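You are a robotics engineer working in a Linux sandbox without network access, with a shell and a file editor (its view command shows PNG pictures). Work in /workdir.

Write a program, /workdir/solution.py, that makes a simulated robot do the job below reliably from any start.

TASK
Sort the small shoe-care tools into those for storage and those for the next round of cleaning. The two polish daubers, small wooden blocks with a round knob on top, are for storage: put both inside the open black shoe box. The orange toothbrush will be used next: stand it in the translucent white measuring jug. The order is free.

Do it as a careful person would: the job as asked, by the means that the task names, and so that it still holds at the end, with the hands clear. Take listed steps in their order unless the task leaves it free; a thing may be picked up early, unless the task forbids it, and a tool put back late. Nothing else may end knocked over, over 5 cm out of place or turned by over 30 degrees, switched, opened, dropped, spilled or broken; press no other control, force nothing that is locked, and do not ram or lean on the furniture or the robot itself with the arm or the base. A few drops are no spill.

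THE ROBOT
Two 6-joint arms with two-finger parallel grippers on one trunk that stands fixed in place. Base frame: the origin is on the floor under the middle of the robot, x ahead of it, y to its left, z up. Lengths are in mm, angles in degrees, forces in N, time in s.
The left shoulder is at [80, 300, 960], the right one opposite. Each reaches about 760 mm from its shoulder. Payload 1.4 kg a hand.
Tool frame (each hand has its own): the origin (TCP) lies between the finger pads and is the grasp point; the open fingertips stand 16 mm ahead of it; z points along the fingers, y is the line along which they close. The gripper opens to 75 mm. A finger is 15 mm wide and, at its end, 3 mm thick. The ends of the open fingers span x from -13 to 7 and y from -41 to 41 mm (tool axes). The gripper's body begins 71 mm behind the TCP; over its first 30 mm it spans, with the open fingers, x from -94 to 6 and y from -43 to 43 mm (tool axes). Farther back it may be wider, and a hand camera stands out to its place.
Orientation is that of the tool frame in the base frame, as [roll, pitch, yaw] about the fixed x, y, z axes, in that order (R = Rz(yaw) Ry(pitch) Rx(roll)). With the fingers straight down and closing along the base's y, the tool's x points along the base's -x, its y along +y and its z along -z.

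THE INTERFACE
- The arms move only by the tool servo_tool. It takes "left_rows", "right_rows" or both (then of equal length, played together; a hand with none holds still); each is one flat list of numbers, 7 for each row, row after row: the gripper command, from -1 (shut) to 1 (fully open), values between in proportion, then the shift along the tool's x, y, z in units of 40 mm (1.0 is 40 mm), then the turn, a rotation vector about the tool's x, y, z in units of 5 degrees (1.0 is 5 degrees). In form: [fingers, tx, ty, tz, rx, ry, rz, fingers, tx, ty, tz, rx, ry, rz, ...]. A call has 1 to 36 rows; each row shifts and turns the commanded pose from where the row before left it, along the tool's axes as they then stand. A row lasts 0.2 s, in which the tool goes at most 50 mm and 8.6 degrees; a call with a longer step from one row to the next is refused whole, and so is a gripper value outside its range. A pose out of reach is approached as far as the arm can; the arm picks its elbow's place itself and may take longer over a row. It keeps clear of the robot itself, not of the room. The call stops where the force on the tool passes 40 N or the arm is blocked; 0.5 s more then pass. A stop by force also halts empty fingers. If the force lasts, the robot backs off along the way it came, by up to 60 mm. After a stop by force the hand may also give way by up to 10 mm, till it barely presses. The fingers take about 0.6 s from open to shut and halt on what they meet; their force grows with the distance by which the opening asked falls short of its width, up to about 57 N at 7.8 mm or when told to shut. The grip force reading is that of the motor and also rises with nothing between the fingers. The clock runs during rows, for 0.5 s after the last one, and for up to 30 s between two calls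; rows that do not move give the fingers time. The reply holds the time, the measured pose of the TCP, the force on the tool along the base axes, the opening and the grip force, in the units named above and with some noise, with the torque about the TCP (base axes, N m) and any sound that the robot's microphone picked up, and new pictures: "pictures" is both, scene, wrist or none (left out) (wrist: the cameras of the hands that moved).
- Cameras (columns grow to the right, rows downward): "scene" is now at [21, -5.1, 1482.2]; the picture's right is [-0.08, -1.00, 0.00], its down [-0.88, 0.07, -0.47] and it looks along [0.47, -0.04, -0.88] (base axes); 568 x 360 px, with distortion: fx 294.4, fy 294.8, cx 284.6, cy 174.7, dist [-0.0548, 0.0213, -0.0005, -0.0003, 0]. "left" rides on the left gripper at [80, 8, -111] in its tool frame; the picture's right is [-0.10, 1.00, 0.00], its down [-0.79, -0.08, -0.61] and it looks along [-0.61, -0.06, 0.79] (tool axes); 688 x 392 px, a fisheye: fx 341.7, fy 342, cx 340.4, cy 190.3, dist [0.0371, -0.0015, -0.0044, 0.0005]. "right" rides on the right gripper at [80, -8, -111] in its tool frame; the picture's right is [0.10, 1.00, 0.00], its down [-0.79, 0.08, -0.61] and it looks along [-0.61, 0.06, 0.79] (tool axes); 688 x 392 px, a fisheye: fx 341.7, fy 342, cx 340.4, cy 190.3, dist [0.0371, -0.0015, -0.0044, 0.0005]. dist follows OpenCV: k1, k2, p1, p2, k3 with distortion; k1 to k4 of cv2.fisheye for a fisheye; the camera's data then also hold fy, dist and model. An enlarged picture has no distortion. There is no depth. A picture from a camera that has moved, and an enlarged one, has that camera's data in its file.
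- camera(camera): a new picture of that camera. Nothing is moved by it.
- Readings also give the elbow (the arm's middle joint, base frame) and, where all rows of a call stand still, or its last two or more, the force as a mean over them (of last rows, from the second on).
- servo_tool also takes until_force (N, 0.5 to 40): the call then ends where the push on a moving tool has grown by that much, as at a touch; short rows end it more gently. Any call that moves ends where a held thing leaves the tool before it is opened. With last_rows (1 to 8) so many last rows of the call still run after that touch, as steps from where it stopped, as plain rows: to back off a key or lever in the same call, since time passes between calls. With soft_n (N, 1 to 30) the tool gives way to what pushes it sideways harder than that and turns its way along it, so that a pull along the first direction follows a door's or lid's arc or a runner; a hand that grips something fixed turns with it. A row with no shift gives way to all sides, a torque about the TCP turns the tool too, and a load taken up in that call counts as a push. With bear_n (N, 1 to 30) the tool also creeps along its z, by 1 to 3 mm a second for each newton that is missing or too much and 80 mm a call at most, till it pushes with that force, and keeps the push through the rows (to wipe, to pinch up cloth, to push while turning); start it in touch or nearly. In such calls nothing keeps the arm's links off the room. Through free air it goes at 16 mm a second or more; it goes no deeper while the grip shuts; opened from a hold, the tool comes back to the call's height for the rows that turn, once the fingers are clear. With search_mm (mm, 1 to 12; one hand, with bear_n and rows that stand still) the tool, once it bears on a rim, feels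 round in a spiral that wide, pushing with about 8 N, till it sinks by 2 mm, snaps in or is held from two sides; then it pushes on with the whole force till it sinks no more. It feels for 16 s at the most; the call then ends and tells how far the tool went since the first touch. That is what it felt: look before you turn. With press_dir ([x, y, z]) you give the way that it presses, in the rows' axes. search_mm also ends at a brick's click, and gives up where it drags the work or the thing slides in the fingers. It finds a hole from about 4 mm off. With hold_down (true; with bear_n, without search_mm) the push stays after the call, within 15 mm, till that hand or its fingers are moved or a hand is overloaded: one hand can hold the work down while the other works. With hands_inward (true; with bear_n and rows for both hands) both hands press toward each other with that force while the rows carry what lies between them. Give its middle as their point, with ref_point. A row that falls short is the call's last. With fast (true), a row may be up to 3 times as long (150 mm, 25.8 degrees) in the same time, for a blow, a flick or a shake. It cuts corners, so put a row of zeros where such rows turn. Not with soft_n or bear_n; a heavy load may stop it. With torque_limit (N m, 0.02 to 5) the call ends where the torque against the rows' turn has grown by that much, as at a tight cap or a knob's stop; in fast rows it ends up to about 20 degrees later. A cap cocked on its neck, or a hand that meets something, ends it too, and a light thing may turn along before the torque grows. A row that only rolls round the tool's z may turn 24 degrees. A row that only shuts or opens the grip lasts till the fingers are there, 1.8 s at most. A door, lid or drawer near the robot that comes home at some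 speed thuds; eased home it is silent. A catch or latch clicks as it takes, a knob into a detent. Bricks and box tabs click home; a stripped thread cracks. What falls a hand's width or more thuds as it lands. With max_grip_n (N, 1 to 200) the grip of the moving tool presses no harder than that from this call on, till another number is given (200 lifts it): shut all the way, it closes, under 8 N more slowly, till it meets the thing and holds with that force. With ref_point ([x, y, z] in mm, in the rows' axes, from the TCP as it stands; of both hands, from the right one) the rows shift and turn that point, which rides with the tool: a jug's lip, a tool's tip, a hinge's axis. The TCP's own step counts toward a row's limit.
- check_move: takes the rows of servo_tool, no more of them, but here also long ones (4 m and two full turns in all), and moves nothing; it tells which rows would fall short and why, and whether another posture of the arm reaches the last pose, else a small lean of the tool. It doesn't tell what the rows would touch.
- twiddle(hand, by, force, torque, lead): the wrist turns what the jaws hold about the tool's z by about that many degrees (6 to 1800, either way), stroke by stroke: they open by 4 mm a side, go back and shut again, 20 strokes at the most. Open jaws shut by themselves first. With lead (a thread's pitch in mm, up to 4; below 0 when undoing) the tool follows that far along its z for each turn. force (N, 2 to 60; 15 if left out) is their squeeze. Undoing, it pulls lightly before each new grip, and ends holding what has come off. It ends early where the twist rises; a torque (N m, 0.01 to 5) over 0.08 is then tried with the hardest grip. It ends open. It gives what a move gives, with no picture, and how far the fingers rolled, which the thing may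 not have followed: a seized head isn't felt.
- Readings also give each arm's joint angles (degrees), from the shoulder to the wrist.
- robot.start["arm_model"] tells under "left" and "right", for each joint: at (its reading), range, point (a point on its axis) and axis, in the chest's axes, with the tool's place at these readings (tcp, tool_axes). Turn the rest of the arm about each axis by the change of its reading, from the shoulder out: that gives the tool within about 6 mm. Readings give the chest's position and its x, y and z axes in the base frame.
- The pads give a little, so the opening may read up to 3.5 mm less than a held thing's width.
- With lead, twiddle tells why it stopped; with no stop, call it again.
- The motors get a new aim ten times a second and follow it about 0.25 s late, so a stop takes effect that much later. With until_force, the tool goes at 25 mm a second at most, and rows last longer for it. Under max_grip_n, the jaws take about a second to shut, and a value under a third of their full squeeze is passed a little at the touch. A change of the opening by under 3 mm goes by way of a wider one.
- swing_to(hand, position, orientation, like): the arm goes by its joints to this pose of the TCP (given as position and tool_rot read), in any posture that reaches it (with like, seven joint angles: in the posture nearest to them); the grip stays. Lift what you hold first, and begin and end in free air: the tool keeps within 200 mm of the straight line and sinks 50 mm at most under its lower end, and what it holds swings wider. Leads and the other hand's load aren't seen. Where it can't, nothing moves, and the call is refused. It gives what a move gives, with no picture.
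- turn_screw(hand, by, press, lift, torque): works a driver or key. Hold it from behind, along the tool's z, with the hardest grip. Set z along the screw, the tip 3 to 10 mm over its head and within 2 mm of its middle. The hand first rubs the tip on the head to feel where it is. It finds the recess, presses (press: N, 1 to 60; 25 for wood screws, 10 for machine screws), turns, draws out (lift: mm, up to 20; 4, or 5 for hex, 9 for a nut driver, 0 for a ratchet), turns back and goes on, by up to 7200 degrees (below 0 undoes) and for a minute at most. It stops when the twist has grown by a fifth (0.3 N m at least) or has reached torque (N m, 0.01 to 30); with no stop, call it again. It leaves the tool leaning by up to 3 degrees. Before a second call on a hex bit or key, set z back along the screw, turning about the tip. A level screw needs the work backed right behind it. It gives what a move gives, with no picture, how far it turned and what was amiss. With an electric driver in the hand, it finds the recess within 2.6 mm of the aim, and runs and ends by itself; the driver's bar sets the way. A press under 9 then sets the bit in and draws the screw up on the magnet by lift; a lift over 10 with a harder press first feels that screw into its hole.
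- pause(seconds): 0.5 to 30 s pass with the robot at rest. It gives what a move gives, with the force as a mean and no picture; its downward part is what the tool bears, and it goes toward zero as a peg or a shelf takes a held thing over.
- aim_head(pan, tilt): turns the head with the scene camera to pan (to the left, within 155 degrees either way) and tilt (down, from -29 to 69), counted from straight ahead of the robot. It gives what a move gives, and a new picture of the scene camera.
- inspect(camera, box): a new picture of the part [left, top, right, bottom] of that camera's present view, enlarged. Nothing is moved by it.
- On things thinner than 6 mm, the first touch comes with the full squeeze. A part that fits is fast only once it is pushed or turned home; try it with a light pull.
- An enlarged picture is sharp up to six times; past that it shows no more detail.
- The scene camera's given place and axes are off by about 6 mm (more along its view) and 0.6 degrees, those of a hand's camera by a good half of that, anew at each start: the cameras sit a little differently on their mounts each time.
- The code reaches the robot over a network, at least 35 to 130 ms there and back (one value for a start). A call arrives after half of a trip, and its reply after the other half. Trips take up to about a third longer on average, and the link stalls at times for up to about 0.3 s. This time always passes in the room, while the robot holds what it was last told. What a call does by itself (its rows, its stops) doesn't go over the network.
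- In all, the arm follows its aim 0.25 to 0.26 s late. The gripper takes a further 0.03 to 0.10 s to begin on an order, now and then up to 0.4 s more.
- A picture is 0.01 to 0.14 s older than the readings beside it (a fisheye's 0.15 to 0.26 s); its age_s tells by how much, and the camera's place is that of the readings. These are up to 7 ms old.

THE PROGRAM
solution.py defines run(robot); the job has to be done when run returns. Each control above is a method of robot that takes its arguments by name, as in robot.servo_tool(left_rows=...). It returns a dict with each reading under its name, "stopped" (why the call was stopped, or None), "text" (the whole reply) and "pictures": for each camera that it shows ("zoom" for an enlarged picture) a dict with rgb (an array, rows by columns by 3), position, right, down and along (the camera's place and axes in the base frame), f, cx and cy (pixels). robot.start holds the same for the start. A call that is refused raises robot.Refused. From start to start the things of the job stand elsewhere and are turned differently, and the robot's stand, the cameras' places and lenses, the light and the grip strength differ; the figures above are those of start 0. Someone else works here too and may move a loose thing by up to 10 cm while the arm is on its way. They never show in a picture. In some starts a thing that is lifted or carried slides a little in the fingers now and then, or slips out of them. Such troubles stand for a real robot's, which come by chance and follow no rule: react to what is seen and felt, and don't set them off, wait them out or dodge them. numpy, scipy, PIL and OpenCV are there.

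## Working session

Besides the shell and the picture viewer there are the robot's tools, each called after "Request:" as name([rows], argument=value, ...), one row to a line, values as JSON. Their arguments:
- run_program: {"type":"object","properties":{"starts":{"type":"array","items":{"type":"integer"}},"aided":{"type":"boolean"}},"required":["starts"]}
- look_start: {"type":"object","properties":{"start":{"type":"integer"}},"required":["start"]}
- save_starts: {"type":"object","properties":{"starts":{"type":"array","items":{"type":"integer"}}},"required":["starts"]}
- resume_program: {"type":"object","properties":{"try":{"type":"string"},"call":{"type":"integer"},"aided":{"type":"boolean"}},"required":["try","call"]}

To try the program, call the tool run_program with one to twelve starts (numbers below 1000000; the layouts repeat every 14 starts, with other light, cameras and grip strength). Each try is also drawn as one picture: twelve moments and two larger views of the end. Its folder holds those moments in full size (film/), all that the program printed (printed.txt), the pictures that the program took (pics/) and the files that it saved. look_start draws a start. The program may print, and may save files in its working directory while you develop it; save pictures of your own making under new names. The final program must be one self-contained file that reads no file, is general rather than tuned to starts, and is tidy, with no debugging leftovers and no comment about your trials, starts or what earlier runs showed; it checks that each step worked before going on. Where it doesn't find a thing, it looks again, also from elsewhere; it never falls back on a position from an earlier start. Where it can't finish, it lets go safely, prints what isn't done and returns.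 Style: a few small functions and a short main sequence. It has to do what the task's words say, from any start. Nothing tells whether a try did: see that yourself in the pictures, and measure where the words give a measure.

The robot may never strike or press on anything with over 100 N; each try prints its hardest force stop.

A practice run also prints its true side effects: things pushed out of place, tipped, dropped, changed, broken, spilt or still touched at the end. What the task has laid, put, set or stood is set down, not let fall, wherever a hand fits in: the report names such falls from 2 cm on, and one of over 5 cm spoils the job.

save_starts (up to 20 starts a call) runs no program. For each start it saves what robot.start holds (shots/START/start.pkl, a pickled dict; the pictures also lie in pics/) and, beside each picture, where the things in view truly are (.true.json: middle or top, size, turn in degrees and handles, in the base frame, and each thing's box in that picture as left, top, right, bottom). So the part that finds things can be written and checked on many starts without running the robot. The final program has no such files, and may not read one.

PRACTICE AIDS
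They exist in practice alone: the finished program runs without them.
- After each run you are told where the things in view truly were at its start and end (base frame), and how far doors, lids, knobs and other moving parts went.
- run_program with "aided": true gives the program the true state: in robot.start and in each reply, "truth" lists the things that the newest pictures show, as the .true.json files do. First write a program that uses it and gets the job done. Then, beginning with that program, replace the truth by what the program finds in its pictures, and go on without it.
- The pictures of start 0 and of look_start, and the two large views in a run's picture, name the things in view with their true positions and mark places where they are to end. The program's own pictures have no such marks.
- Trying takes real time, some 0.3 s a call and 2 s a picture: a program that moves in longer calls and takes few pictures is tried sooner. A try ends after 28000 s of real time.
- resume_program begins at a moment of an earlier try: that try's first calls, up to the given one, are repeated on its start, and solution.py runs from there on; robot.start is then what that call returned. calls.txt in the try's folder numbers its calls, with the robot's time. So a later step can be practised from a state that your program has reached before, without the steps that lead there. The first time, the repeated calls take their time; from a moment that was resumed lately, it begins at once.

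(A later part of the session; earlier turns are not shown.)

```bash
cd /workdir && cat dev/mk.sh && cat src/1_geom.py src/2_things.py src/3_see.py
```

```text
#!/bin/bash
# usage: mk.sh [extra files]
cd /workdir
python3 - "$@" <<'PY'
import sys, glob
parts = [open(f).read().strip("\n") for f in sorted(glob.glob("src/[1-6]_*.py")) + sys.argv[1:]]
open("solution.py", "w").write("\n\n\n".join(parts) + "\n")
PY
python3 -m py_compile solution.py && wc -l solution.py
"""Put both polish daubers in the shoe box and stand the toothbrush in the measuring jug.

The head camera finds the things by fitting their outlines, a planner picks a hand and a grip
that reach and stay clear, and the hand's own camera corrects the last centimetres.
Poses are 4x4 matrices in the base frame (mm, degrees); most functions take stacks of them.
"""
import copy
import itertools
from dataclasses import dataclass, field, replace
from functools import partial

import cv2
import numpy as np
from scipy.spatial.transform import Rotation

TABLE = 750.0
X, Y, Z = np.eye(3)
SIDES = {"left": 1, "right": -1}


# ---------------------------------------------------------------- geometry

def shift(x=0.0, y=0.0, z=0.0):
    offset = np.stack(np.broadcast_arrays(x, y, z), axis=-1)
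    pose = np.tile(np.eye(4), offset.shape[:-1] + (1, 1))
    pose[..., :3, 3] = offset
    return pose


def turn(axis, degrees):
    vector = np.asarray(degrees, float)[..., None] * axis
    pose = np.tile(np.eye(4), vector.shape[:-1] + (1, 1))
    matrices = Rotation.from_rotvec(vector.reshape(-1, 3), degrees=True).as_matrix()
    pose[..., :3, :3] = matrices.reshape(vector.shape + (3,))
    return pose


def combos(*factors):
    """All products that take one pose from each stack."""
    poses = np.eye(4)[None]
    for factor in factors:
        poses = (poses[:, None] @ factor.reshape(1, -1, 4, 4)).reshape(-1, 4, 4)
    return poses


def place(pose, points):
    return points @ np.swapaxes(pose[..., :3, :3], -1, -2) + pose[..., None, :3, 3]


def origin(pose):
    return pose[..., :3, 3]


def norm(vectors):
    return np.linalg.norm(vectors, axis=-1)


def angle_of(pose):
    cosine = (np.trace(pose[..., :3, :3], axis1=-2, axis2=-1) - 1) / 2
    return np.degrees(np.arccos(np.clip(cosine, -1, 1)))


DOWN = turn(Y, 180)


# ---------------------------------------------------------------- the arms

UPPER_ARM, FOREARM, WRIST = 264.0, (245.0, 60.0), 74.0
TCP_FROM_WRIST = (44.0, 0.0, 166.3)
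FULL_GAP = 75.0
HAND_CAMERA = np.array([[80.0, 0.0, -111.0]])
JOINT_LOW = np.array([-145, -88, 2, -88, -88, -118])
JOINT_HIGH = np.array([145, 118, 175, 88, 88, 118])


def arm_foot(hand):
    return np.array([60.0, 300.0 * SIDES[hand], 960.0])


def arm_frames(hand, joints):
    """Frames at the elbow, the two wrist joints and the tool."""
    pan, shoulder, elbow, pitch, yaw, roll = np.moveaxis(joints, -1, 0)
    first = shift(*arm_foot(hand)) @ turn(Z, pan) @ shift(20) @ turn(Y, shoulder) @ shift(z=UPPER_ARM)
    second = first @ turn(Y, elbow - 90) @ shift(FOREARM[0], 0, FOREARM[1])
    third = second @ turn(Y, pitch) @ shift(WRIST)
    return first, second, third, third @ turn(Z, yaw) @ turn(Y, 90) @ turn(Z, roll) @ shift(*TCP_FROM_WRIST)


def solve_arm(hand, tool):
    """Joint angles for a tool pose, and about how many mm of reach are to spare there."""
    wrist = origin(tool) - tool[..., :3, :3] @ TCP_FROM_WRIST - arm_foot(hand)
    pan = np.arctan2(wrist[..., 1], wrist[..., 0])
    axes = (turn(Z, -np.degrees(pan)) @ tool)[..., :3, :3]
    dip = np.arctan2(-axes[..., 2, 2], axes[..., 0, 2])
    yaw = np.arcsin(np.clip(axes[..., 1, 2], -1, 1))
    roll = np.arctan2(axes[..., 1, 0], axes[..., 1, 1])
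    out = norm(wrist[..., :2]) - 20 - WRIST * np.cos(dip)
    up = wrist[..., 2] + WRIST * np.sin(dip)
    a, b, c = UPPER_ARM, np.hypot(*FOREARM), np.hypot(out, up)
    shoulder = np.arctan2(out, up) - np.arccos(np.clip((a * a + c * c - b * b) / (2 * a * c), -1, 1))
    elbow = np.arccos(np.clip((c * c - a * a - b * b) / (2 * a * b), -1, 1)) + np.arctan2(*FOREARM[::-1])
    joints = np.degrees(np.stack([pan, shoulder, elbow, dip + np.pi / 2 - shoulder - elbow, yaw, roll], -1))
    slack = np.minimum(joints - JOINT_LOW, JOINT_HIGH - joints).min(-1)
    return joints, np.minimum(a + b - c, 2.5 * slack)


def within_reach(hand, tool, pivot, spare=12.0):
    """The tool pose, leant outward about a point by as little as brings it within reach."""
    away = (origin(tool) - arm_foot(hand)) * [1, 1, 0]
    axis = np.cross(away / norm(away)[..., None], Z)
    centre = shift(*np.moveaxis(pivot, -1, 0))
    relative = shift(*np.moveaxis(-pivot, -1, 0)) @ tool
    options = np.array([centre @ turn(axis, lean) @ relative for lean in range(0, 19, 3)])
    best = np.minimum(solve_arm(hand, options)[1], spare).argmax(0)
    return np.take_along_axis(options, best[None, ..., None, None], 0)[0]


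def joint_path(hand, tools, steps):
    """Tool poses along the way that goes by the joints through the given ones."""
    joints = solve_arm(hand, np.array(tools))[0]
    legs = [np.linspace(a, b, steps, endpoint=False) for a, b in zip(joints, joints[1:])]
    return arm_frames(hand, np.concatenate(legs + [joints[-1:]]))[-1]


FINGERTIP_BALLS = np.array([(0, 1, 10, 7), (-5, 2, -4, 10)])
FINGER_BALLS = np.array([(-3, 4, -22, 10), (-22, 4, -24, 10), (-6, 10, -40, 12), (-42, 8, -40, 12),
                         (-8, 16, -57, 15), (-35, 16, -57, 15), (-60, 16, -57, 14), (-84, 16, -59, 12)])
BODY_BALLS = np.array([(-14, 26, -82, 19), (-14, -26, -82, 19), (-74, 26, -82, 19), (-74, -26, -82, 19),
                       (-44, 0, -105, 36), (-44, 0, -140, 32), (5, 0, -123, 9), (30, 0, -123, 9),
                       (55, 0, -123, 9), (88, 6, -122, 17), (88, -6, -122, 17)])


def hand_balls(gap):
    """Balls (x, y, z, radius) that fill the hand in the tool frame; the fingertips' come first."""
    finger = np.vstack([FINGERTIP_BALLS, FINGER_BALLS]) + [0, gap / 2, 0, 0]
    return np.vstack([np.stack([finger, finger * [1, -1, 1, 1]], 1).reshape(-1, 4), BODY_BALLS])


def arm_balls(hand, tool, gap):
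    """Centres (base frame) and radii of the balls that fill the hand, the wrist and the forearm."""
    balls = hand_balls(gap)
    elbow, pitch, yaw, _ = arm_frames(hand, solve_arm(hand, tool)[0])
    links = [origin(yaw), origin(yaw @ shift(z=55))]
    links += [origin(pitch) + part * (origin(elbow) - origin(pitch)) for part in (0, .25, .5, .75, 1)]
    centres = np.concatenate([place(tool, balls[:, :3]), np.stack(links, -2)], -2)
    return centres, np.concatenate([balls[:, 3], [42, 46, 50, 48, 52, 55, 55]])


# ---------------------------------------------------------------- the things

@dataclass(eq=False)
class Kind:
    """A thing's shape in its own frame, whose origin lies on the table."""
    name: str
    parts: list                # (colours, corners) of convex pieces
    halo: float                # how far around its outline a picture is compared
    step: float                # it is looked for in turns of this size ...
    period: float              # ... up to the turn after which it looks the same
    balls: np.ndarray = None   # (x, y, z, radius) that fill it
    grips: np.ndarray = None   # tool poses that hold it
    costs: np.ndarray = None   # how much less each grip is liked, in mm of clearance
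    homing: np.ndarray = None  # the grips with which it may fit into the box or the jug
    sides: tuple = (0,)        # each grip also works turned by these angles about the origin
    gaps: tuple = ()           # the least and the most opening to come with
    width: tuple = ()          # the least and the most opening at which it is held
    middle: np.ndarray = None  # of its extent, unless given

    def __post_init__(self):
        if self.middle is None:
            corners = np.vstack([corners for _, corners in self.parts])
            self.middle = (corners.min(0) + corners.max(0)) / 2


@dataclass(eq=False)
class Thing:
    kind: Kind
    pose: np.ndarray
    score: float = 0.0        # how well it fits the picture that it was found in
    aside: np.ndarray = None  # the shift by which it is drawn clear before it is lifted


@dataclass
class Scene:
    missed: list                                # tool poses at which a step has failed
    box: Thing = None
    jug: Thing = None
    loose: list = field(default_factory=list)   # daubers and toothbrush on the table
    in_box: list = field(default_factory=list)
    in_jug: list = field(default_factory=list)
    edge: float = None                          # x of the table's near edge
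    clutter: np.ndarray = None                  # map of the distance to whatever else is on the table

    @property
    def tools(self):
        return self.loose + self.in_box + self.in_jug

    @property
    def standing(self):
        """All that is known to be on the table itself."""
        return [thing for thing in (self.box, self.jug) if thing] + self.loose


CIRCLE = np.exp(2j * np.pi * np.arange(20) / 20)


def lathe(*profile):
    """A solid turned about z, from (radius, z) pairs."""
    return np.array([(r * c.real, r * c.imag, z) for r, z in profile for c in CIRCLE])


def rod(*profile):
    """A solid lying along x, from (x, half width, half height) triples."""
    return np.array([(x, w * c.real, 4 + h * c.imag) for x, w, h in profile for c in CIRCLE[::2]])


def slab(length, width, low, high, bevel=0.0, x=0.0):
    return np.array([(x + i * (length / 2 - a), j * (width / 2 - b), z) for i in (-1, 1) for j in (-1, 1)
                     for a, b in ((bevel, 0), (0, bevel)) for z in (low, high)])


def tilt_of(grips):
    return np.degrees(np.arccos(np.clip(-grips[:, 2, 2], -1, 1)))


BOX_INSIDE, BOX_HEIGHT, BOX_FLOOR = np.array([305.0, 185.0]), 116.0, 3.0
JUG_RADII, JUG_HEIGHT, JUG_FLOOR = (50.0, 60.0), 145.0, 4.0
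CLUTTER_HEIGHT = 60.0
MAP_CORNER, MAP_CELL, MAP_SHAPE = np.array([320.0, -480.0]), 4.0, (130, 220)

BOX = Kind("shoe box", [("black", slab(311, 191, 0, BOX_HEIGHT)),
                        ("tan", slab(*BOX_INSIDE, BOX_HEIGHT, BOX_HEIGHT))], 14, 15, 180)
JUG = Kind("measuring jug",
           [("white", lathe((JUG_RADII[0], 0), (JUG_RADII[1], JUG_HEIGHT))),
            ("white", np.vstack([lathe((50, 100), (JUG_RADII[1], JUG_HEIGHT)), (-72, 0, JUG_HEIGHT)])),
            ("white", slab(36, 20, 122, 138, x=74)), ("white", slab(10, 20, 32, 130, 3, x=94))], 10, 30, 360,
           balls=np.array([(74, 0, 128, 16)] + [(92, 0, z, 14) for z in (40, 62, 84, 106, 126)]))

DAUBER_PARTS = [("black", slab(40, 28, 0, 16.5, 4)),
                ("tan", np.vstack([slab(46, 34, 19, 26, 5), slab(41, 29, 16.5, 29.5, 4)])),
                ("tan brown", lathe((8, 29), (7.5, 51))),
                ("tan brown", lathe((7.5, 51), (13, 66), (11.5, 77), (2, 80)))]
DAUBER_BALLS = np.array([(9, 0, 16, 19), (-9, 0, 16, 19), (0, 0, 44, 9), (0, 0, 68, 13)])


def standing_dauber():
    """It is taken by the knob, from any side."""
    grips = combos(shift(z=69), turn(Y, -np.arange(0, 73, 3)), DOWN, shift(6, 0, 3))
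    return Kind("dauber", DAUBER_PARTS, 7, 45, 180, DAUBER_BALLS, grips, tilt_of(grips) / 15,
                np.ones(len(grips), bool), sides=tuple(range(0, 360, 6)), gaps=(50, 70), width=(9, 30))


def lying_dauber(spin, slope):
    """It lies on one of its sides with the knob over the origin, and is taken by that."""
    laid = shift(z=13) @ turn(Y, 90 + slope) @ turn(Z, spin) @ shift(z=-67)
    grips = combos(shift(z=11), turn(X, [0, -10, 10, -20, 20]), turn(Y, -np.arange(-24, 61, 4)), DOWN, shift(3, 0, -9))
    return Kind("dauber", [(colours, place(laid, corners)) for colours, corners in DAUBER_PARTS], 7, 30, 360,
                np.c_[place(laid, DAUBER_BALLS[:, :3]), DAUBER_BALLS[:, 3]], grips,
                tilt_of(grips) / 15 + 15 * np.abs(grips[:, 2, 1]), np.ones(len(grips), bool),
                sides=tuple(end + side for end in (0, 180) for side in range(-50, 51, 10)), gaps=(48, 56), width=(9, 50))


def toothbrush():
    """The origin is the end of the handle. Held by the neck, with the fingers slanting toward the
    handle, it reaches the jug's floor while the hand stays above the rim."""
    parts = [("white", rod((0, 3, 2), (5, 6.5, 4), (25, 7, 4))),
             ("white", rod((96, 5, 3.5), (150, 3, 2.5))),
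             ("white", np.vstack([rod((150, 3, 2.5)), slab(30, 12, 1, 6, 3, x=175)])),
             ("white", slab(25, 10, 6, 15, 2, x=176)),
             ("orange", rod((25, 7, 4), (55, 7.8, 4), (96, 5, 3.5)))]
    balls = np.array([(x, 0, 5, 8) for x in (6, 30, 55, 80, 105, 130, 155, 182)])
    grips = combos(shift([20, 50, 85, 112, 140, 174], 0, 9), turn(Z, [0, 180]), turn(X, [0, -8, 8, -16, 16]),
                   turn(Y, -np.arange(-28, 53, 4)), DOWN, shift(z=-9))
    along, aslant = origin(grips @ shift(z=9))[:, 0].round(), np.abs(grips[:, 2, 1])
    return Kind("toothbrush", parts, 6, 10, 360, balls, grips, tilt_of(grips) / 30 + 25 * aslant + np.abs(along - 85) / 40,
                (along == 140) & (grips[:, 0, 2] < -.15) & (aslant < .2), gaps=(36, 36), width=(0.8, 20))


DAUBERS = [standing_dauber(), lying_dauber(90, 5), lying_dauber(0, 14)]
TOOTHBRUSH = toothbrush()


def middle(thing):
    return origin(thing.pose) + thing.pose[:3, :3] @ thing.kind.middle


def balls_of(thing):
    return np.c_[place(thing.pose, thing.kind.balls[:, :3]), thing.kind.balls[:, 3]]


def inside(thing, points):
    """Points of the base frame in the thing's own frame."""
    return (points - origin(thing.pose)) @ thing.pose[:3, :3]


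def past_box_wall(box, points):
    """How far outside the box's walls the points are, seen from above (negative inside)."""
    excess = np.abs(inside(box, points)[..., :2]) - BOX_INSIDE / 2
    return norm(np.maximum(excess, 0)) + np.minimum(excess.max(-1), 0)


def past_jug_wall(jug, points):
    local = inside(jug, points)
    return norm(local[..., :2]) - np.interp(local[..., 2], (0, JUG_HEIGHT), JUG_RADII)


def past_clutter(scene, points):
    cells = np.clip((points[..., :2] - MAP_CORNER) / MAP_CELL + .5, 0, np.subtract(MAP_SHAPE, 1)).astype(int)
    return scene.clutter[cells[..., 0], cells[..., 1]]


# ---------------------------------------------------------------- seeing

SEEN = 0.55  # the least score of a fit that counts
FLAT = np.array([X, Y])


def ramp(values, low, high):
    return np.clip((values - low) / (high - low), 0, 1)


def crop(image, corner, size):
    matrix = np.array([[1, 0, -corner[0]], [0, 1, -corner[1]]], float)
    return cv2.warpAffine(image, matrix, tuple(map(int, size)), flags=cv2.INTER_NEAREST)


def fill(image, pixels, value):
    cv2.fillConvexPoly(image, cv2.convexHull((pixels * 8 + .5).astype(np.int32)), value, shift=3)


def edges_of(image):
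    """An image's edges as vectors of length up to 1 at twice their angle, so that either side may be the brighter."""
    down, right = np.gradient(np.atleast_3d(cv2.GaussianBlur(image, (0, 0), 1.5)), axis=(0, 1))
    strength = (right ** 2 + down ** 2).sum(-1, keepdims=True) + .04 ** 2
    return np.stack([(right ** 2 - down ** 2).sum(-1), (2 * right * down).sum(-1)], -1) / strength


class View:
    """A picture with its camera, and maps (0 to 1) of what is open to view and of where each colour is.
    Colours are reckoned against that of the table, as it looks between the things near a centre."""

    def __init__(self, picture, centre, radius, things=()):
        self.camera, self.eye = picture, np.array(picture["position"], float)
        self.axes = np.array([picture[axis] for axis in ("right", "down", "along")], float)
        logs = np.log(np.asarray(picture["rgb"], np.float32) + 5)
        self.open = np.ones(logs.shape[:2], np.float32)
        spots = lathe(*[(min(radius, 150) * part ** .5, TABLE) for part in np.linspace(.1, 1, 12)]) + centre * (X + Y)
        table = self.sample(logs, spots)[self.sample(1 - self.mask(things, 8), spots) > 0]
        self.logs = logs - np.percentile(table if len(table) > 20 else logs.reshape(-1, 3), 40, axis=0).astype(np.float32)
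        self.edges = edges_of(logs)
        red, green, blue = np.moveaxis(self.logs, -1, 0)
        self.colours = {"tan": ramp(red - blue, .11, .23) * ramp(red, -.1, .15),
                        "brown": ramp(red - blue, .41, .51),
                        "orange": ramp(red - green, .28, .38),
                        "white": ramp(self.logs.min(-1), .17, .45) * ramp(np.ptp(logs, axis=-1), .41, .28)}

    def sample(self, image, points):
        """What an image of the picture's size holds at the points; 0 beyond its border."""
        pixels = self.project(points).astype(np.float32)
        values = cv2.remap(image, pixels.reshape(-1, pixels.shape[-2], 2), None, cv2.INTER_NEAREST)
        return values.reshape(points.shape[:-1] + image.shape[2:])

    def project(self, points):
        camera, local = self.camera, (points - self.eye) @ self.axes.T
        aside = norm(local[..., :2]) + 1e-9
        if camera.get("model") == "fisheye":
            angle = np.minimum(np.arctan2(aside, local[..., 2]), 1.5)
            radius = angle * np.polyval([*camera["dist"][::-1], 1], angle ** 2)
        else:
            radius = aside / np.maximum(local[..., 2], aside / 3)
        focal = camera["f"], camera.get("fy", camera["f"])
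        return local[..., :2] * (radius / aside)[..., None] * focal + (camera["cx"], camera["cy"])

    def pixel_size(self, point):
        return norm(point - self.eye) / self.camera["f"]

    def colours_of(self, thing):
        return [colour for colour in self.colours if any(colour in colours for colours, _ in thing.kind.parts)]

    def outlines(self, thing):
        """The colours and the corner pixels of the thing's parts, the farthest first."""
        parts = [(colours, place(thing.pose, corners)) for colours, corners in thing.kind.parts]
        parts.sort(key=lambda part: -norm(part[1].mean(0) - self.eye))
        return [(colours, self.project(corners)) for colours, corners in parts]

    def mask(self, things, margin=0.0):
        """The pixels that the things cover, widened by a margin in mm."""
        mask = np.zeros_like(self.open)
        for thing in things:
            own = np.zeros_like(mask)
            for _, pixels in self.outlines(thing):
                fill(own, pixels, 1)
            width = 2 * round(margin / self.pixel_size(middle(thing))) + 1
            mask = np.maximum(mask, cv2.dilate(own, np.ones((width, width), np.uint8)))
        return mask

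    def pass_over(self, things):
        self.open *= 1 - self.mask(things, 3)

    def narrowed(self, colour, rim=None):
        """The view of one colour alone and, with a rim, only of what shows within it."""
        view = copy.copy(self)
        view.colours = {colour: self.colours[colour]}
        if rim is not None:
            view.open = np.zeros_like(self.open)
            fill(view.open, self.project(rim), 1)
        return view


def draw(outlines, size, shade):
    image = np.zeros(size[::-1], np.float32)
    for colours, pixels in outlines:
        fill(image, pixels, shade(colours))
    return image


def colour_match(view, colours, outlines, size, blur, window):
    """For each shift of the outlines in the window, how well each colour fills them and ends at them."""
    seen, agreement, ideal = window(view.open), 0, 0
    for colour in colours:
        mask = draw(outlines, size, lambda own: float(colour in own))
        stencil = cv2.GaussianBlur(mask, (0, 0), blur / 4) - cv2.GaussianBlur(mask, (0, 0), blur)
        agreement += cv2.matchTemplate(window(view.colours[colour]) * seen, stencil, cv2.TM_CCORR)
        ideal += stencil * mask
    return agreement / (.7 * cv2.matchTemplate(seen, ideal, cv2.TM_CCORR) + .3 * ideal.sum() + 1e-6)


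def edge_match(view, outlines, size, window):
    """The like for the picture's edges, which also show against a background of the thing's colour."""
    shades = sorted({colours for colours, _ in outlines}, key=len)
    stencil = edges_of(draw(outlines, size, lambda own: 1 + shades.index(own) / 3))
    return cv2.matchTemplate(window(view.edges), stencil, cv2.TM_CCORR) / (.75 * (stencil ** 2).sum() + 1e-6)


def slide(view, thing, reach, plane=FLAT, doubt=0.0, by_edges=False):
    """Shift the thing in a plane, by up to reach, to where its outline fits the picture best.
    The score is about 1 for a perfect fit, less by doubt at the end of the reach."""
    centre, outlines = middle(thing), view.outlines(thing)
    scale = (view.project(centre + plane) - view.project(centre)).T
    margin = np.ceil(reach * norm(scale)).astype(int)
    blur = thing.kind.halo * norm(scale).max()
    pixels = np.clip(np.vstack([pixels for _, pixels in outlines]), -margin, view.open.shape[::-1] + margin)
    corner = np.floor(pixels.min(0) - 2.5 * blur)
    size = (pixels.max(0) + 2.5 * blur - corner).astype(int) + 2
    outlines = [(colours, pixels - corner) for colours, pixels in outlines]
    window = partial(crop, corner=corner - margin, size=size + 2 * margin)
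    score = colour_match(view, view.colours_of(thing), outlines, size, blur, window)
    if by_edges:
        score = (score + edge_match(view, outlines, size, window)) / 2
    offsets = (np.stack(np.indices(score.shape)[::-1], -1) - margin) @ np.linalg.inv(scale).T
    far = (offsets ** 2).sum(-1) / reach ** 2
    score = np.where(far <= 1, score - doubt * far, -1)
    best = np.unravel_index(score.argmax(), score.shape)
    return Thing(thing.kind, shift(*(offsets[best] @ plane)) @ thing.pose, score[best])


def surest(things):
    return max(things, key=lambda thing: thing.score - .04 * (thing.kind in DAUBERS[1:]))


def turned(thing, angles):
    """Copies of the thing, turned about the upright through its middle."""
    about = shift(*middle(thing))
    return [Thing(thing.kind, about @ turn(Z, angle) @ np.linalg.inv(about) @ thing.pose) for angle in angles]


def refine(view, thing, reach=14.0):
    """The best fit near the thing's pose, trusted only as far as all of its colours show."""
    for part in (.6, .3, .15, .07):
        angles = part * thing.kind.step * np.array([0, -1, 1])
        thing = surest(slide(view, guess, reach, by_edges=thing.kind is BOX) for guess in turned(thing, angles))
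        reach = max(reach / 2, 6)
    weakest = min(slide(view.narrowed(colour), thing, 4).score for colour in view.colours_of(thing))
    return replace(thing, score=min(thing.score, weakest + .3))


def guesses(kind, spots):
    """The thing on the table with its middle over each spot, turned every way."""
    things = [Thing(kind, shift(*spot[:2] - kind.middle[:2], TABLE)) for spot in spots]
    return [guess for thing in things for guess in turned(thing, np.arange(0, kind.period, kind.step))]


def search(view, kinds, spots, reach):
    """The best fit of one of the kinds within reach of one of the spots."""
    rough = [slide(view, thing, reach) for kind in kinds for thing in guesses(kind, spots)]
    rough.sort(key=lambda thing: -thing.score)
    return surest(refine(view, thing) for thing in rough[:4])


def sight(view, thing, grip):
    """How far from its expected place the hand's camera sees the spot to be gripped, and the score.
    A fit far from there has to be clearly better."""
    kind = replace(thing.kind, middle=origin(grip))
    expected = best = Thing(kind, thing.pose)
    for reach, depths, angle in ((70, (-75, -50, -25, -10, 10, 30, 60), 5), (10, (-8, 8), kind.step / 4),
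                                 (5, (-4, 4), kind.step / 8)):
        ray = (middle(best) - view.eye) / norm(middle(best) - view.eye)
        across = np.linalg.svd(ray[None])[2][1:]
        options = [slide(view, Thing(kind, shift(*(depth * ray)) @ guess.pose), reach, across, reach / 200, True)
                   for guess in turned(best, (0, -angle, angle)) for depth in (0, *depths)]
        best = max(options, key=lambda fit: fit.score - min(norm(middle(fit) - middle(expected)) / 65, .4) ** 2)
    return middle(best) - middle(expected), best.score


def daubers_in(view, box, most):
    """They are told from the cardboard by their browner knobs."""
    view = view.narrowed("brown", place(box.pose, slab(*BOX_INSIDE - 12, BOX_HEIGHT, BOX_HEIGHT)))
    spots, found = origin(box.pose @ shift([-100, 0, 100])), []
    for _ in range(most):
        for kind in DAUBERS[:2]:
            dauber = search(view, [kind], spots, 95)
            if dauber.score > SEEN and past_box_wall(box, middle(dauber)) < 0:
                found.append(dauber)
                view.pass_over([dauber])
                break
    return found


def toothbrush_in(view, jug):
    view = view.narrowed("brown", place(jug.pose, lathe((JUG_RADII[1] - 4, JUG_HEIGHT))))
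    area = (view.colours["brown"] * view.open).sum() * view.pixel_size(middle(jug)) ** 2
    return [Thing(TOOTHBRUSH, jug.pose @ turn(Y, -90))] if area > 30 else []


def map_table(view, scene):
    """Find the near edge, where the bright floor ends, and whatever else is bright on the table."""
    cells = np.concatenate([np.stack(np.indices(MAP_SHAPE), -1) * MAP_CELL + MAP_CORNER,
                            np.full(MAP_SHAPE + (1,), TABLE)], -1)
    clear = 1 - view.mask(scene.standing, 7)
    bright = (view.logs[..., 0] > .45) * np.maximum(view.colours["white"], view.colours["tan"]) * clear
    central = cells[:, np.abs(cells[0, :, 1]) < 250]
    floor = view.sample(bright, central).sum(1) > .25 * view.sample(clear, central).sum(1) + 2
    scene.edge = cells[floor & (cells[:, 0, 0] < 560), 0, 0].max(initial=MAP_CORNER[0]) + 14
    taken = (view.sample(bright, cells + CLUTTER_HEIGHT / 2.5 * Z) > .5) & (cells[..., 0] > scene.edge + 10)
    taken = cv2.morphologyEx(taken.astype(np.uint8), cv2.MORPH_OPEN, np.ones((3, 3), np.uint8))
    scene.clutter = np.minimum(cv2.distanceTransform(1 - taken, cv2.DIST_L2, 5), 100) * MAP_CELL
```

```bash
cd /workdir && cat src/4_plan.py src/5_hand.py
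```

```text
# ---------------------------------------------------------------- planning

AMPLE, ENOUGH, LEAST = 28.0, 14.0, -6.0  # clearances
STANDOFF = 55.0                          # the hand waits this far back from a grip
LIFT = np.array([0, 0, 145.0])
CARTON_CORNER = (645.0, 320.0)           # a tall carton stands beyond and left of this
PARKED = {hand: shift(370, 380 * side, 1120) @ turn(Z, 14 * side) @ turn(Y, -45) @ DOWN for hand, side in SIDES.items()}


@dataclass
class Move:
    """One hand takes a thing to a goal pose, coming down along the entry vector."""
    quality: float
    hand: str
    thing: Thing
    grip: np.ndarray
    goal: np.ndarray
    entry: np.ndarray
    home: Thing = None   # the box or the jug; None for another place on the table


def room_around(scene, thing, centres):
    """Distance of points from all that stands on the table, but for the thing itself."""
    height = centres[..., 2] - TABLE
    box = np.hypot(past_box_wall(scene.box, centres), np.maximum(height - BOX_HEIGHT, 0))
    jug = np.hypot(past_jug_wall(scene.jug, centres), np.maximum(height - JUG_HEIGHT, 0))
    clutter = np.hypot(past_clutter(scene, centres), np.maximum(height - CLUTTER_HEIGHT, 0))
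    carton = (CARTON_CORNER - centres[..., :2]).max(-1) + 15
    others = [other for other in scene.tools + [scene.jug] if other is not thing]
    balls = np.vstack([balls_of(other) for other in others])
    flat = centres.reshape(-1, 3)
    squares = (flat ** 2).sum(1)[:, None] - 2 * flat @ balls[:, :3].T + (balls[:, :3] ** 2).sum(1)
    rest = (np.sqrt(np.maximum(squares, 0)) - balls[:, 3]).min(1).reshape(height.shape)
    return np.minimum.reduce([box - 2, jug - 2, clutter, carton, rest])


def clearance(scene, thing, hand, tools, grip=None):
    """The arm's least clearance at each tool pose; with a grip, the thing is in the hand."""
    centres, radii = arm_balls(hand, tools, thing.kind.gaps[0])
    above_table = (centres[..., 2] - TABLE - radii)[..., 8:]
    room = np.minimum((room_around(scene, thing, centres) - radii).min(-1), above_table.min(-1) + 4)
    if grip is not None:
        load = place(tools @ np.linalg.inv(grip), thing.kind.balls[:, :3])
        room = np.minimum(room, (room_around(scene, thing, load) - thing.kind.balls[:, 3]).min(-1) + 16)
    return room


def ease(scene, thing, hand, tools, grip=None):
    """Clearance or spare reach, whichever is shorter."""
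    return np.minimum(clearance(scene, thing, hand, tools, grip), solve_arm(hand, tools)[1] + 12)


def roomy_gap(scene, thing, hand, tool):
    """An opening as much wider than the least one as there is room for."""
    least, most = thing.kind.gaps
    return np.clip(least + 2 * (clearance(scene, thing, hand, tool[None])[0] - ENOUGH), least, most)


def way_up(hand, tools, pivot, entry, parts=(.15, .4, .7, 1)):
    """Tool poses that rise along the entry vector, leaning outward where the reach asks for it."""
    steps = [part * entry + 0 * pivot for part in parts]
    return [within_reach(hand, shift(*np.moveaxis(step, -1, 0)) @ tools, pivot + step) for step in steps]


def lift_way(hand, poses, grip, entry=LIFT):
    """From where the thing rests up into free air."""
    return [poses @ grip] + way_up(hand, poses @ grip, origin(poses), entry)


def reach_way(hand, poses, grip, entry=LIFT):
    """From the grip back along the fingers and up into free air."""
    back = poses @ grip @ shift(z=-STANDOFF)
    return [poses @ grip, back] + way_up(hand, back, origin(back), entry * [0, 0, .75], (.35, .7, 1))


def way_out(scene, thing):
    """The shift that draws the thing out from under the jug's handle or away from a wall, if need be."""
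    pulls = origin(combos(turn(Z, np.arange(0, 360, 30)), shift([0, 20, 40, 60, 80], 0, 10)))[:, None, None]
    balls = balls_of(thing)
    paths = (pulls * np.linspace(.25, 1, 4)[:, None, None], pulls + np.arange(15, 150, 15)[:, None, None] * Z)
    drawn, lifted = [(room_around(scene, thing, balls[:, :3] + path) - balls[:, 3]).min((1, 2)) for path in paths]
    worth = np.minimum(np.minimum(drawn + 12, lifted), 18) - norm(pulls).ravel() / 20
    return shift(*pulls[worth.argmax()].ravel())


def way_across(scene, thing, hand, start, end, grip=None):
    """Tool poses through free air, bent up and toward the robot as little as clears what is between."""
    level = joint_path(hand, [start, end], 12)[1:-1]
    arch = np.sin(np.linspace(0, np.pi, 13)[1:-1]) ** .5
    ways = []
    for pull, rise in itertools.product((0, 25, 50), (0, 20, 40, 70, 100, 140)):
        bent = shift(-pull * arch, 0, rise * arch) @ level
        way = within_reach(hand, bent, origin(bent))
        room = min(clearance(scene, thing, hand, way, grip).min(), 45)
        ways.append((room + 5 * min(solve_arm(hand, way)[1].min(), 0) - pull / 5 - rise / 8, [*way, end]))
    return max(ways, key=lambda rated: rated[0])[1]


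def sight_room(scene, thing, poses, grips):
    """How far the line from the waiting hand's camera to the thing passes from all else."""
    eyes = place(poses @ grips @ shift(z=-STANDOFF), HAND_CAMERA)
    marks = place(poses, thing.kind.middle[None]) / 2 + origin(poses @ grips)[:, None] / 2
    return room_around(scene, thing, eyes + np.linspace(.1, .85, 12)[:, None] * (marks - eyes)).min(-1)


def rate(scene, thing, hand, poses, grips, entries=LIFT, aside=None):
    """The least ease in putting the thing down at each pose with the grip or, given the shift
    that draws it aside, in taking it from there."""
    poses, grips = np.broadcast_arrays(poses, grips)
    entries = np.broadcast_to(entries, (len(poses), 3))
    quality = np.where(solve_arm(hand, poses @ grips)[1] > 3, AMPLE, -np.inf)
    live = np.flatnonzero(quality > 0)
    if len(live):
        quality[live] = np.minimum(AMPLE, ease(scene, thing, hand, poses[live] @ grips[live]))
    for way, starts in [(lift_way, poses)] if aside is None else [(lift_way, aside @ poses), (reach_way, poses)]:
        live = np.flatnonzero(quality > LEAST)
        if len(live):
            for tools in way(hand, starts[live], grips[live], entries[live]):
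                here = ease(scene, thing, hand, tools, grips[live] if way is lift_way else None)
                quality[live] = np.minimum(quality[live], here)
    if aside is not None and len(live):
        quality[live] = np.minimum(quality[live], np.maximum(sight_room(scene, thing, poses[live], grips[live]), 5))
    for missed in scene.missed:
        apart = np.linalg.inv(missed) @ poses @ grips
        quality -= 6 * np.exp(-(norm(origin(apart)) / 30) ** 2 - (angle_of(apart) / 30) ** 2)
    return quality


def places_in_box(box):
    """Poses on the box's floor with their entry vectors and costs; the middle is liked best."""
    spots = combos(shift(np.arange(-100, 101, 25)), shift(y=np.arange(-40, 41, 20), z=BOX_FLOOR))
    poses = combos(box.pose, spots, turn(Z, np.arange(0, 360, 15)))
    return poses, np.tile(LIFT, (len(poses), 1)), norm(origin(poses) - origin(box.pose)) / 40


def places_in_jug(jug):
    """Poses that lean across the jug, head up; the handle's end enters through the middle."""
    poses = combos(jug.pose, turn(Z, np.arange(0, 360, 15)), shift(-30, 0, JUG_FLOOR + 2),
                   turn(Y, np.array([26, 19, 12]) - 90), turn(X, np.arange(0, 360, 20)), shift(z=-4))
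    entries = (origin(jug.pose) - origin(poses)) * [1, 1, 0] + (JUG_HEIGHT + 25) * Z
    return poses, entries, (np.degrees(np.arcsin(poses[:, 2, 0])) - 64) / 3


def places_on_table(scene, thing):
    """Poses with room all around the thing and its middle well on the table."""
    kind, centres = thing.kind, thing.kind.balls[:, :3]
    grid = combos(shift(np.arange(scene.edge + 45, 621, 20)), shift(y=np.arange(-220, 161, 20), z=TABLE))
    poses = combos(grid, turn(Z, np.arange(0, 360, 10 if kind is TOOTHBRUSH else 60)), shift(-centres[:, 0].mean()))
    points = place(poses, centres)
    outside = (past_box_wall(scene.box, points) > 0) & (past_jug_wall(scene.jug, points) > 0)
    roomy = room_around(scene, thing, points) - kind.balls[:, 3] > (12 if kind is TOOTHBRUSH else 30)
    return poses[(outside & roomy & (points[..., 0] > scene.edge - 25)).all(-1)]


def from_all_sides(kind, numbers):
    """The grips with these numbers from each of their sides, and the number of each."""
    return combos(turn(Z, kind.sides), kind.grips[numbers]), np.tile(numbers, len(kind.sides))


def home_of(scene, thing):
    """Where the thing belongs, and the hand that is nearer to there."""
    home = scene.jug if thing.kind is TOOTHBRUSH else scene.box
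    return home, min(SIDES, key=lambda hand: norm(origin(home.pose) - arm_foot(hand)))


def way_home(scene, thing, grip):
    """The best place in the box or the jug for the thing, held by this grip."""
    home, hand = home_of(scene, thing)
    poses, entries, costs = places_in_jug(home) if home.kind is JUG else places_in_box(home)
    quality = rate(scene, thing, hand, poses, grip, entries) - costs
    best = quality.argmax()
    return Move(quality[best], hand, thing, grip, poses[best], entries[best], home)


def rate_at_home(scene, thing):
    """For each of the thing's grips, how well it can be set down where it belongs."""
    return np.array([way_home(scene, thing, grip).quality if homing else -np.inf
                     for grip, homing in zip(thing.kind.grips, thing.kind.homing)])


def plan_direct(scene, thing, at_home):
    """The best move that takes the thing straight home."""
    grips, numbers = from_all_sides(thing.kind, np.flatnonzero(thing.kind.homing))
    hand = home_of(scene, thing)[1]
    taking = rate(scene, thing, hand, thing.pose, grips, aside=thing.aside) - thing.kind.costs[numbers]
    quality = np.minimum(taking, at_home[numbers])
    best = (quality + .05 * (taking + at_home[numbers])).argmax()
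    return replace(way_home(scene, thing, grips[best]), quality=quality[best])


def spread(values, count, margin):
    """The numbers of the best value and of others, spread evenly over those that come near it."""
    order = np.argsort(-values)[:(values > max(values.max() - margin, LEAST)).sum()]
    return order[np.unique(np.linspace(0, len(order) - 1, min(count, len(order))).astype(int))]


def effort(kind, poses, goals):
    """A measure of how far a thing has to be shifted and turned."""
    turning = angle_of(np.linalg.inv(poses) @ goals) / 90 if kind is not DAUBERS[0] else 0
    middle = shift(kind.balls[:, 0].mean())
    return norm(origin(goals @ middle) - origin(poses @ middle)) / 150 + turning


def prospects(scene, thing, poses, at_home):
    """How well the thing could be taken home from each pose, if need be by way of another."""
    kind, hand = thing.kind, home_of(scene, thing)[1]
    grips, numbers = from_all_sides(kind, spread(at_home, 15 if kind is TOOTHBRUSH else 5, 14))
    worth = np.full(len(poses), -np.inf)
    for i in range(0, len(grips), 1 if len(grips) < 20 else 17):
        taking = rate(scene, thing, hand, poses, grips[i], aside=np.eye(4)) - kind.costs[numbers[i]]
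        worth = np.maximum(worth, np.minimum(taking, at_home[numbers[i]]))
    worth -= np.maximum(scene.edge + 40 - place(poses, kind.balls[:, :3])[..., 0].min(-1), 0) / 8
    good = spread(worth, 40, 8)
    onward = worth[good] - 6 - 6 * effort(kind, poses[:, None], poses[good])
    return np.maximum(worth, onward.max(1, initial=-np.inf))


def plan_detours(scene, thing, at_home):
    """Moves to places on the table from which the thing is easier to take home than now."""
    kind = thing.kind
    poses = np.concatenate([thing.pose[None], places_on_table(scene, thing)])
    worth = prospects(scene, thing, poses, at_home)
    better = np.flatnonzero(worth > max(worth[0] + 3, LEAST))
    if not len(better):
        return []
    better = better[spread(worth[better], 250, 20)]
    poses, worth = poses[better], worth[better]
    grips, numbers = from_all_sides(kind, np.arange(len(kind.grips)))
    moves = []
    for hand in SIDES:
        taking = rate(scene, thing, hand, thing.pose, grips, aside=thing.aside) - kind.costs[numbers]
        for i in spread(taking, 24, 10):
            putting = np.minimum(worth, rate(scene, thing, hand, poses, grips[i]) - kind.costs[numbers[i]])
            quality = np.minimum(putting, taking[i]) + .1 * (putting + taking[i] - 2 * ENOUGH)
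            quality -= effort(kind, thing.pose, poses) / 2 + 2
            moves.append(Move(quality.max(), hand, thing, grips[i], poses[quality.argmax()], LIFT))
    return moves


def plan_move(scene):
    """The next move: straight home where that leaves enough room, the farthest dauber first;
    else the best of those and of the moves to a better place on the table."""
    things = sorted(scene.loose, key=lambda thing: (thing.kind is TOOTHBRUSH, -thing.pose[0, 3]))
    at_home, moves = {}, []
    for thing in things:
        thing.aside, at_home[thing] = way_out(scene, thing), rate_at_home(scene, thing)
        moves.append(plan_direct(scene, thing, at_home[thing]))
        if moves[-1].quality >= ENOUGH:
            return moves[-1]
    for thing in things:
        moves += plan_detours(scene, thing, at_home[thing])
    return max((move for move in moves if move.quality > LEAST), key=lambda move: move.quality, default=None)


def plan_lookout(scene, spot):
    """The hand and the tool pose whose camera looks down on the spot most steeply, well clear of all."""
    tools = combos(shift(*spot), turn(Z, np.arange(-90, 91, 15)), turn(Y, -np.arange(0, 51, 5)), DOWN,
                   turn(Z, np.arange(-90, 91, 30)), shift(z=[-210, -250]))
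    rays = place(tools, HAND_CAMERA)[:, 0] - spot
    options = []
    for hand in SIDES:
        steep = np.where(ease(scene, scene.box, hand, tools) > AMPLE, rays[:, 2] / norm(rays), 0)
        steep -= np.abs(solve_arm(hand, tools)[0][:, [0, 4, 5]]).sum(1) / 3000
        options.append((steep.max(), hand, tools[steep.argmax()]))
    steepness, hand, tool = max(options, key=lambda option: option[0])
    return (hand, tool) if steepness > 0 else None
# ---------------------------------------------------------------- moving a hand

CLEAR_HEIGHT = TABLE + 320


class Hand:
    """One arm: its last reading and the opening that its fingers are told to keep."""

    def __init__(self, robot, name):
        self.robot, self.name = robot, name
        self.reading = robot.start
        self.opening = FULL_GAP

    @property
    def tool(self):
        pose = shift(*self.reading[self.name + "_position"])
        pose[:3, :3] = Rotation.from_euler("xyz", self.reading[self.name + "_tool_rot"], degrees=True).as_matrix()
        return pose

    @property
    def gap(self):
        return self.reading[self.name + "_finger_gap"]

    def holds(self, thing):
        return self.opening == 0 and self.gap > thing.kind.width[0]

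    def play(self, tools, **options):
        """Send the steps between tool poses as rows; False if the robot stopped on the way."""
        steps = np.linalg.inv(tools[:-1]) @ tools[1:]
        turns = Rotation.from_matrix(steps[:, :3, :3]).as_rotvec(degrees=True)
        rows = np.c_[np.full(len(steps), 2 * self.opening / FULL_GAP - 1), origin(steps) / 40, turns / 5]
        for first in range(0, len(rows), 36):
            options[self.name + "_rows"] = rows[first:first + 36].ravel().tolist()
            try:
                self.reading = self.robot.servo_tool(**options)
            except self.robot.Refused:
                return False
            if self.reading["stopped"]:
                return False
        return True

    def follow(self, tools, step=32.0, **options):
        """Go by the joints through the tool poses, starting and ending gently."""
        dense = joint_path(self.name, [self.tool] + list(tools), 60)
        steps = np.linalg.inv(dense[:-1]) @ dense[1:]
        length = np.r_[0, np.cumsum(np.maximum(norm(origin(steps)), 5 * angle_of(steps)) + 1e-6)]
        count = int(length[-1] / step) + 2
        speeds = np.minimum(np.minimum(np.arange(count) + 1, count - np.arange(count)), 2)
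        picks = np.searchsorted(length, np.cumsum(speeds) / speeds.sum() * length[-1] - 1e-7)
        return self.play(np.array([self.tool, *dense[picks[:-1]], tools[-1]]), **options)

    def settle(self, tool, within=3.0):
        """Make up for the lag of the soft joints; tells whether the hand has got to the pose."""
        for _ in range(3):
            miss = origin(tool) - origin(self.tool)
            if norm(miss) < within or not self.follow([shift(*(-.25 * miss)) @ tool], step=10):
                break
        return norm(origin(self.tool) - origin(tool)) < within + 9

    def reach(self, tools, step=32.0, within=3.0):
        return self.follow(tools, step) and self.settle(tools[-1], within)

    def rise(self, entry):
        """Go up along the entry vector, but no higher than it takes to be clear of everything."""
        part = min((CLEAR_HEIGHT - self.tool[2, 3]) / entry[2], 1)
        return part < .1 or self.follow(way_up(self.name, self.tool, origin(self.tool), part * entry), step=18)

    def park(self):
        if norm(origin(self.tool) - origin(PARKED[self.name])) > 40:
            self.rise(110 * Z)
            self.follow([PARKED[self.name]])

    def set_fingers(self, opening):
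        self.opening = opening
        self.play(np.array([np.eye(4)] * 2))
        self.play(np.array([np.eye(4)] * 3))

    def touch_down(self, tries=2):
        """Sink until the hand or its load bears lightly on something; tells whether it does."""
        for _ in range(tries):
            start = self.tool
            going = self.play(np.array([np.eye(4)] * 21), bear_n=3, press_dir=(-start[2, :3]).tolist())
            if not going or start[2, 3] - self.tool[2, 3] < 33:
                return True
        return False
```

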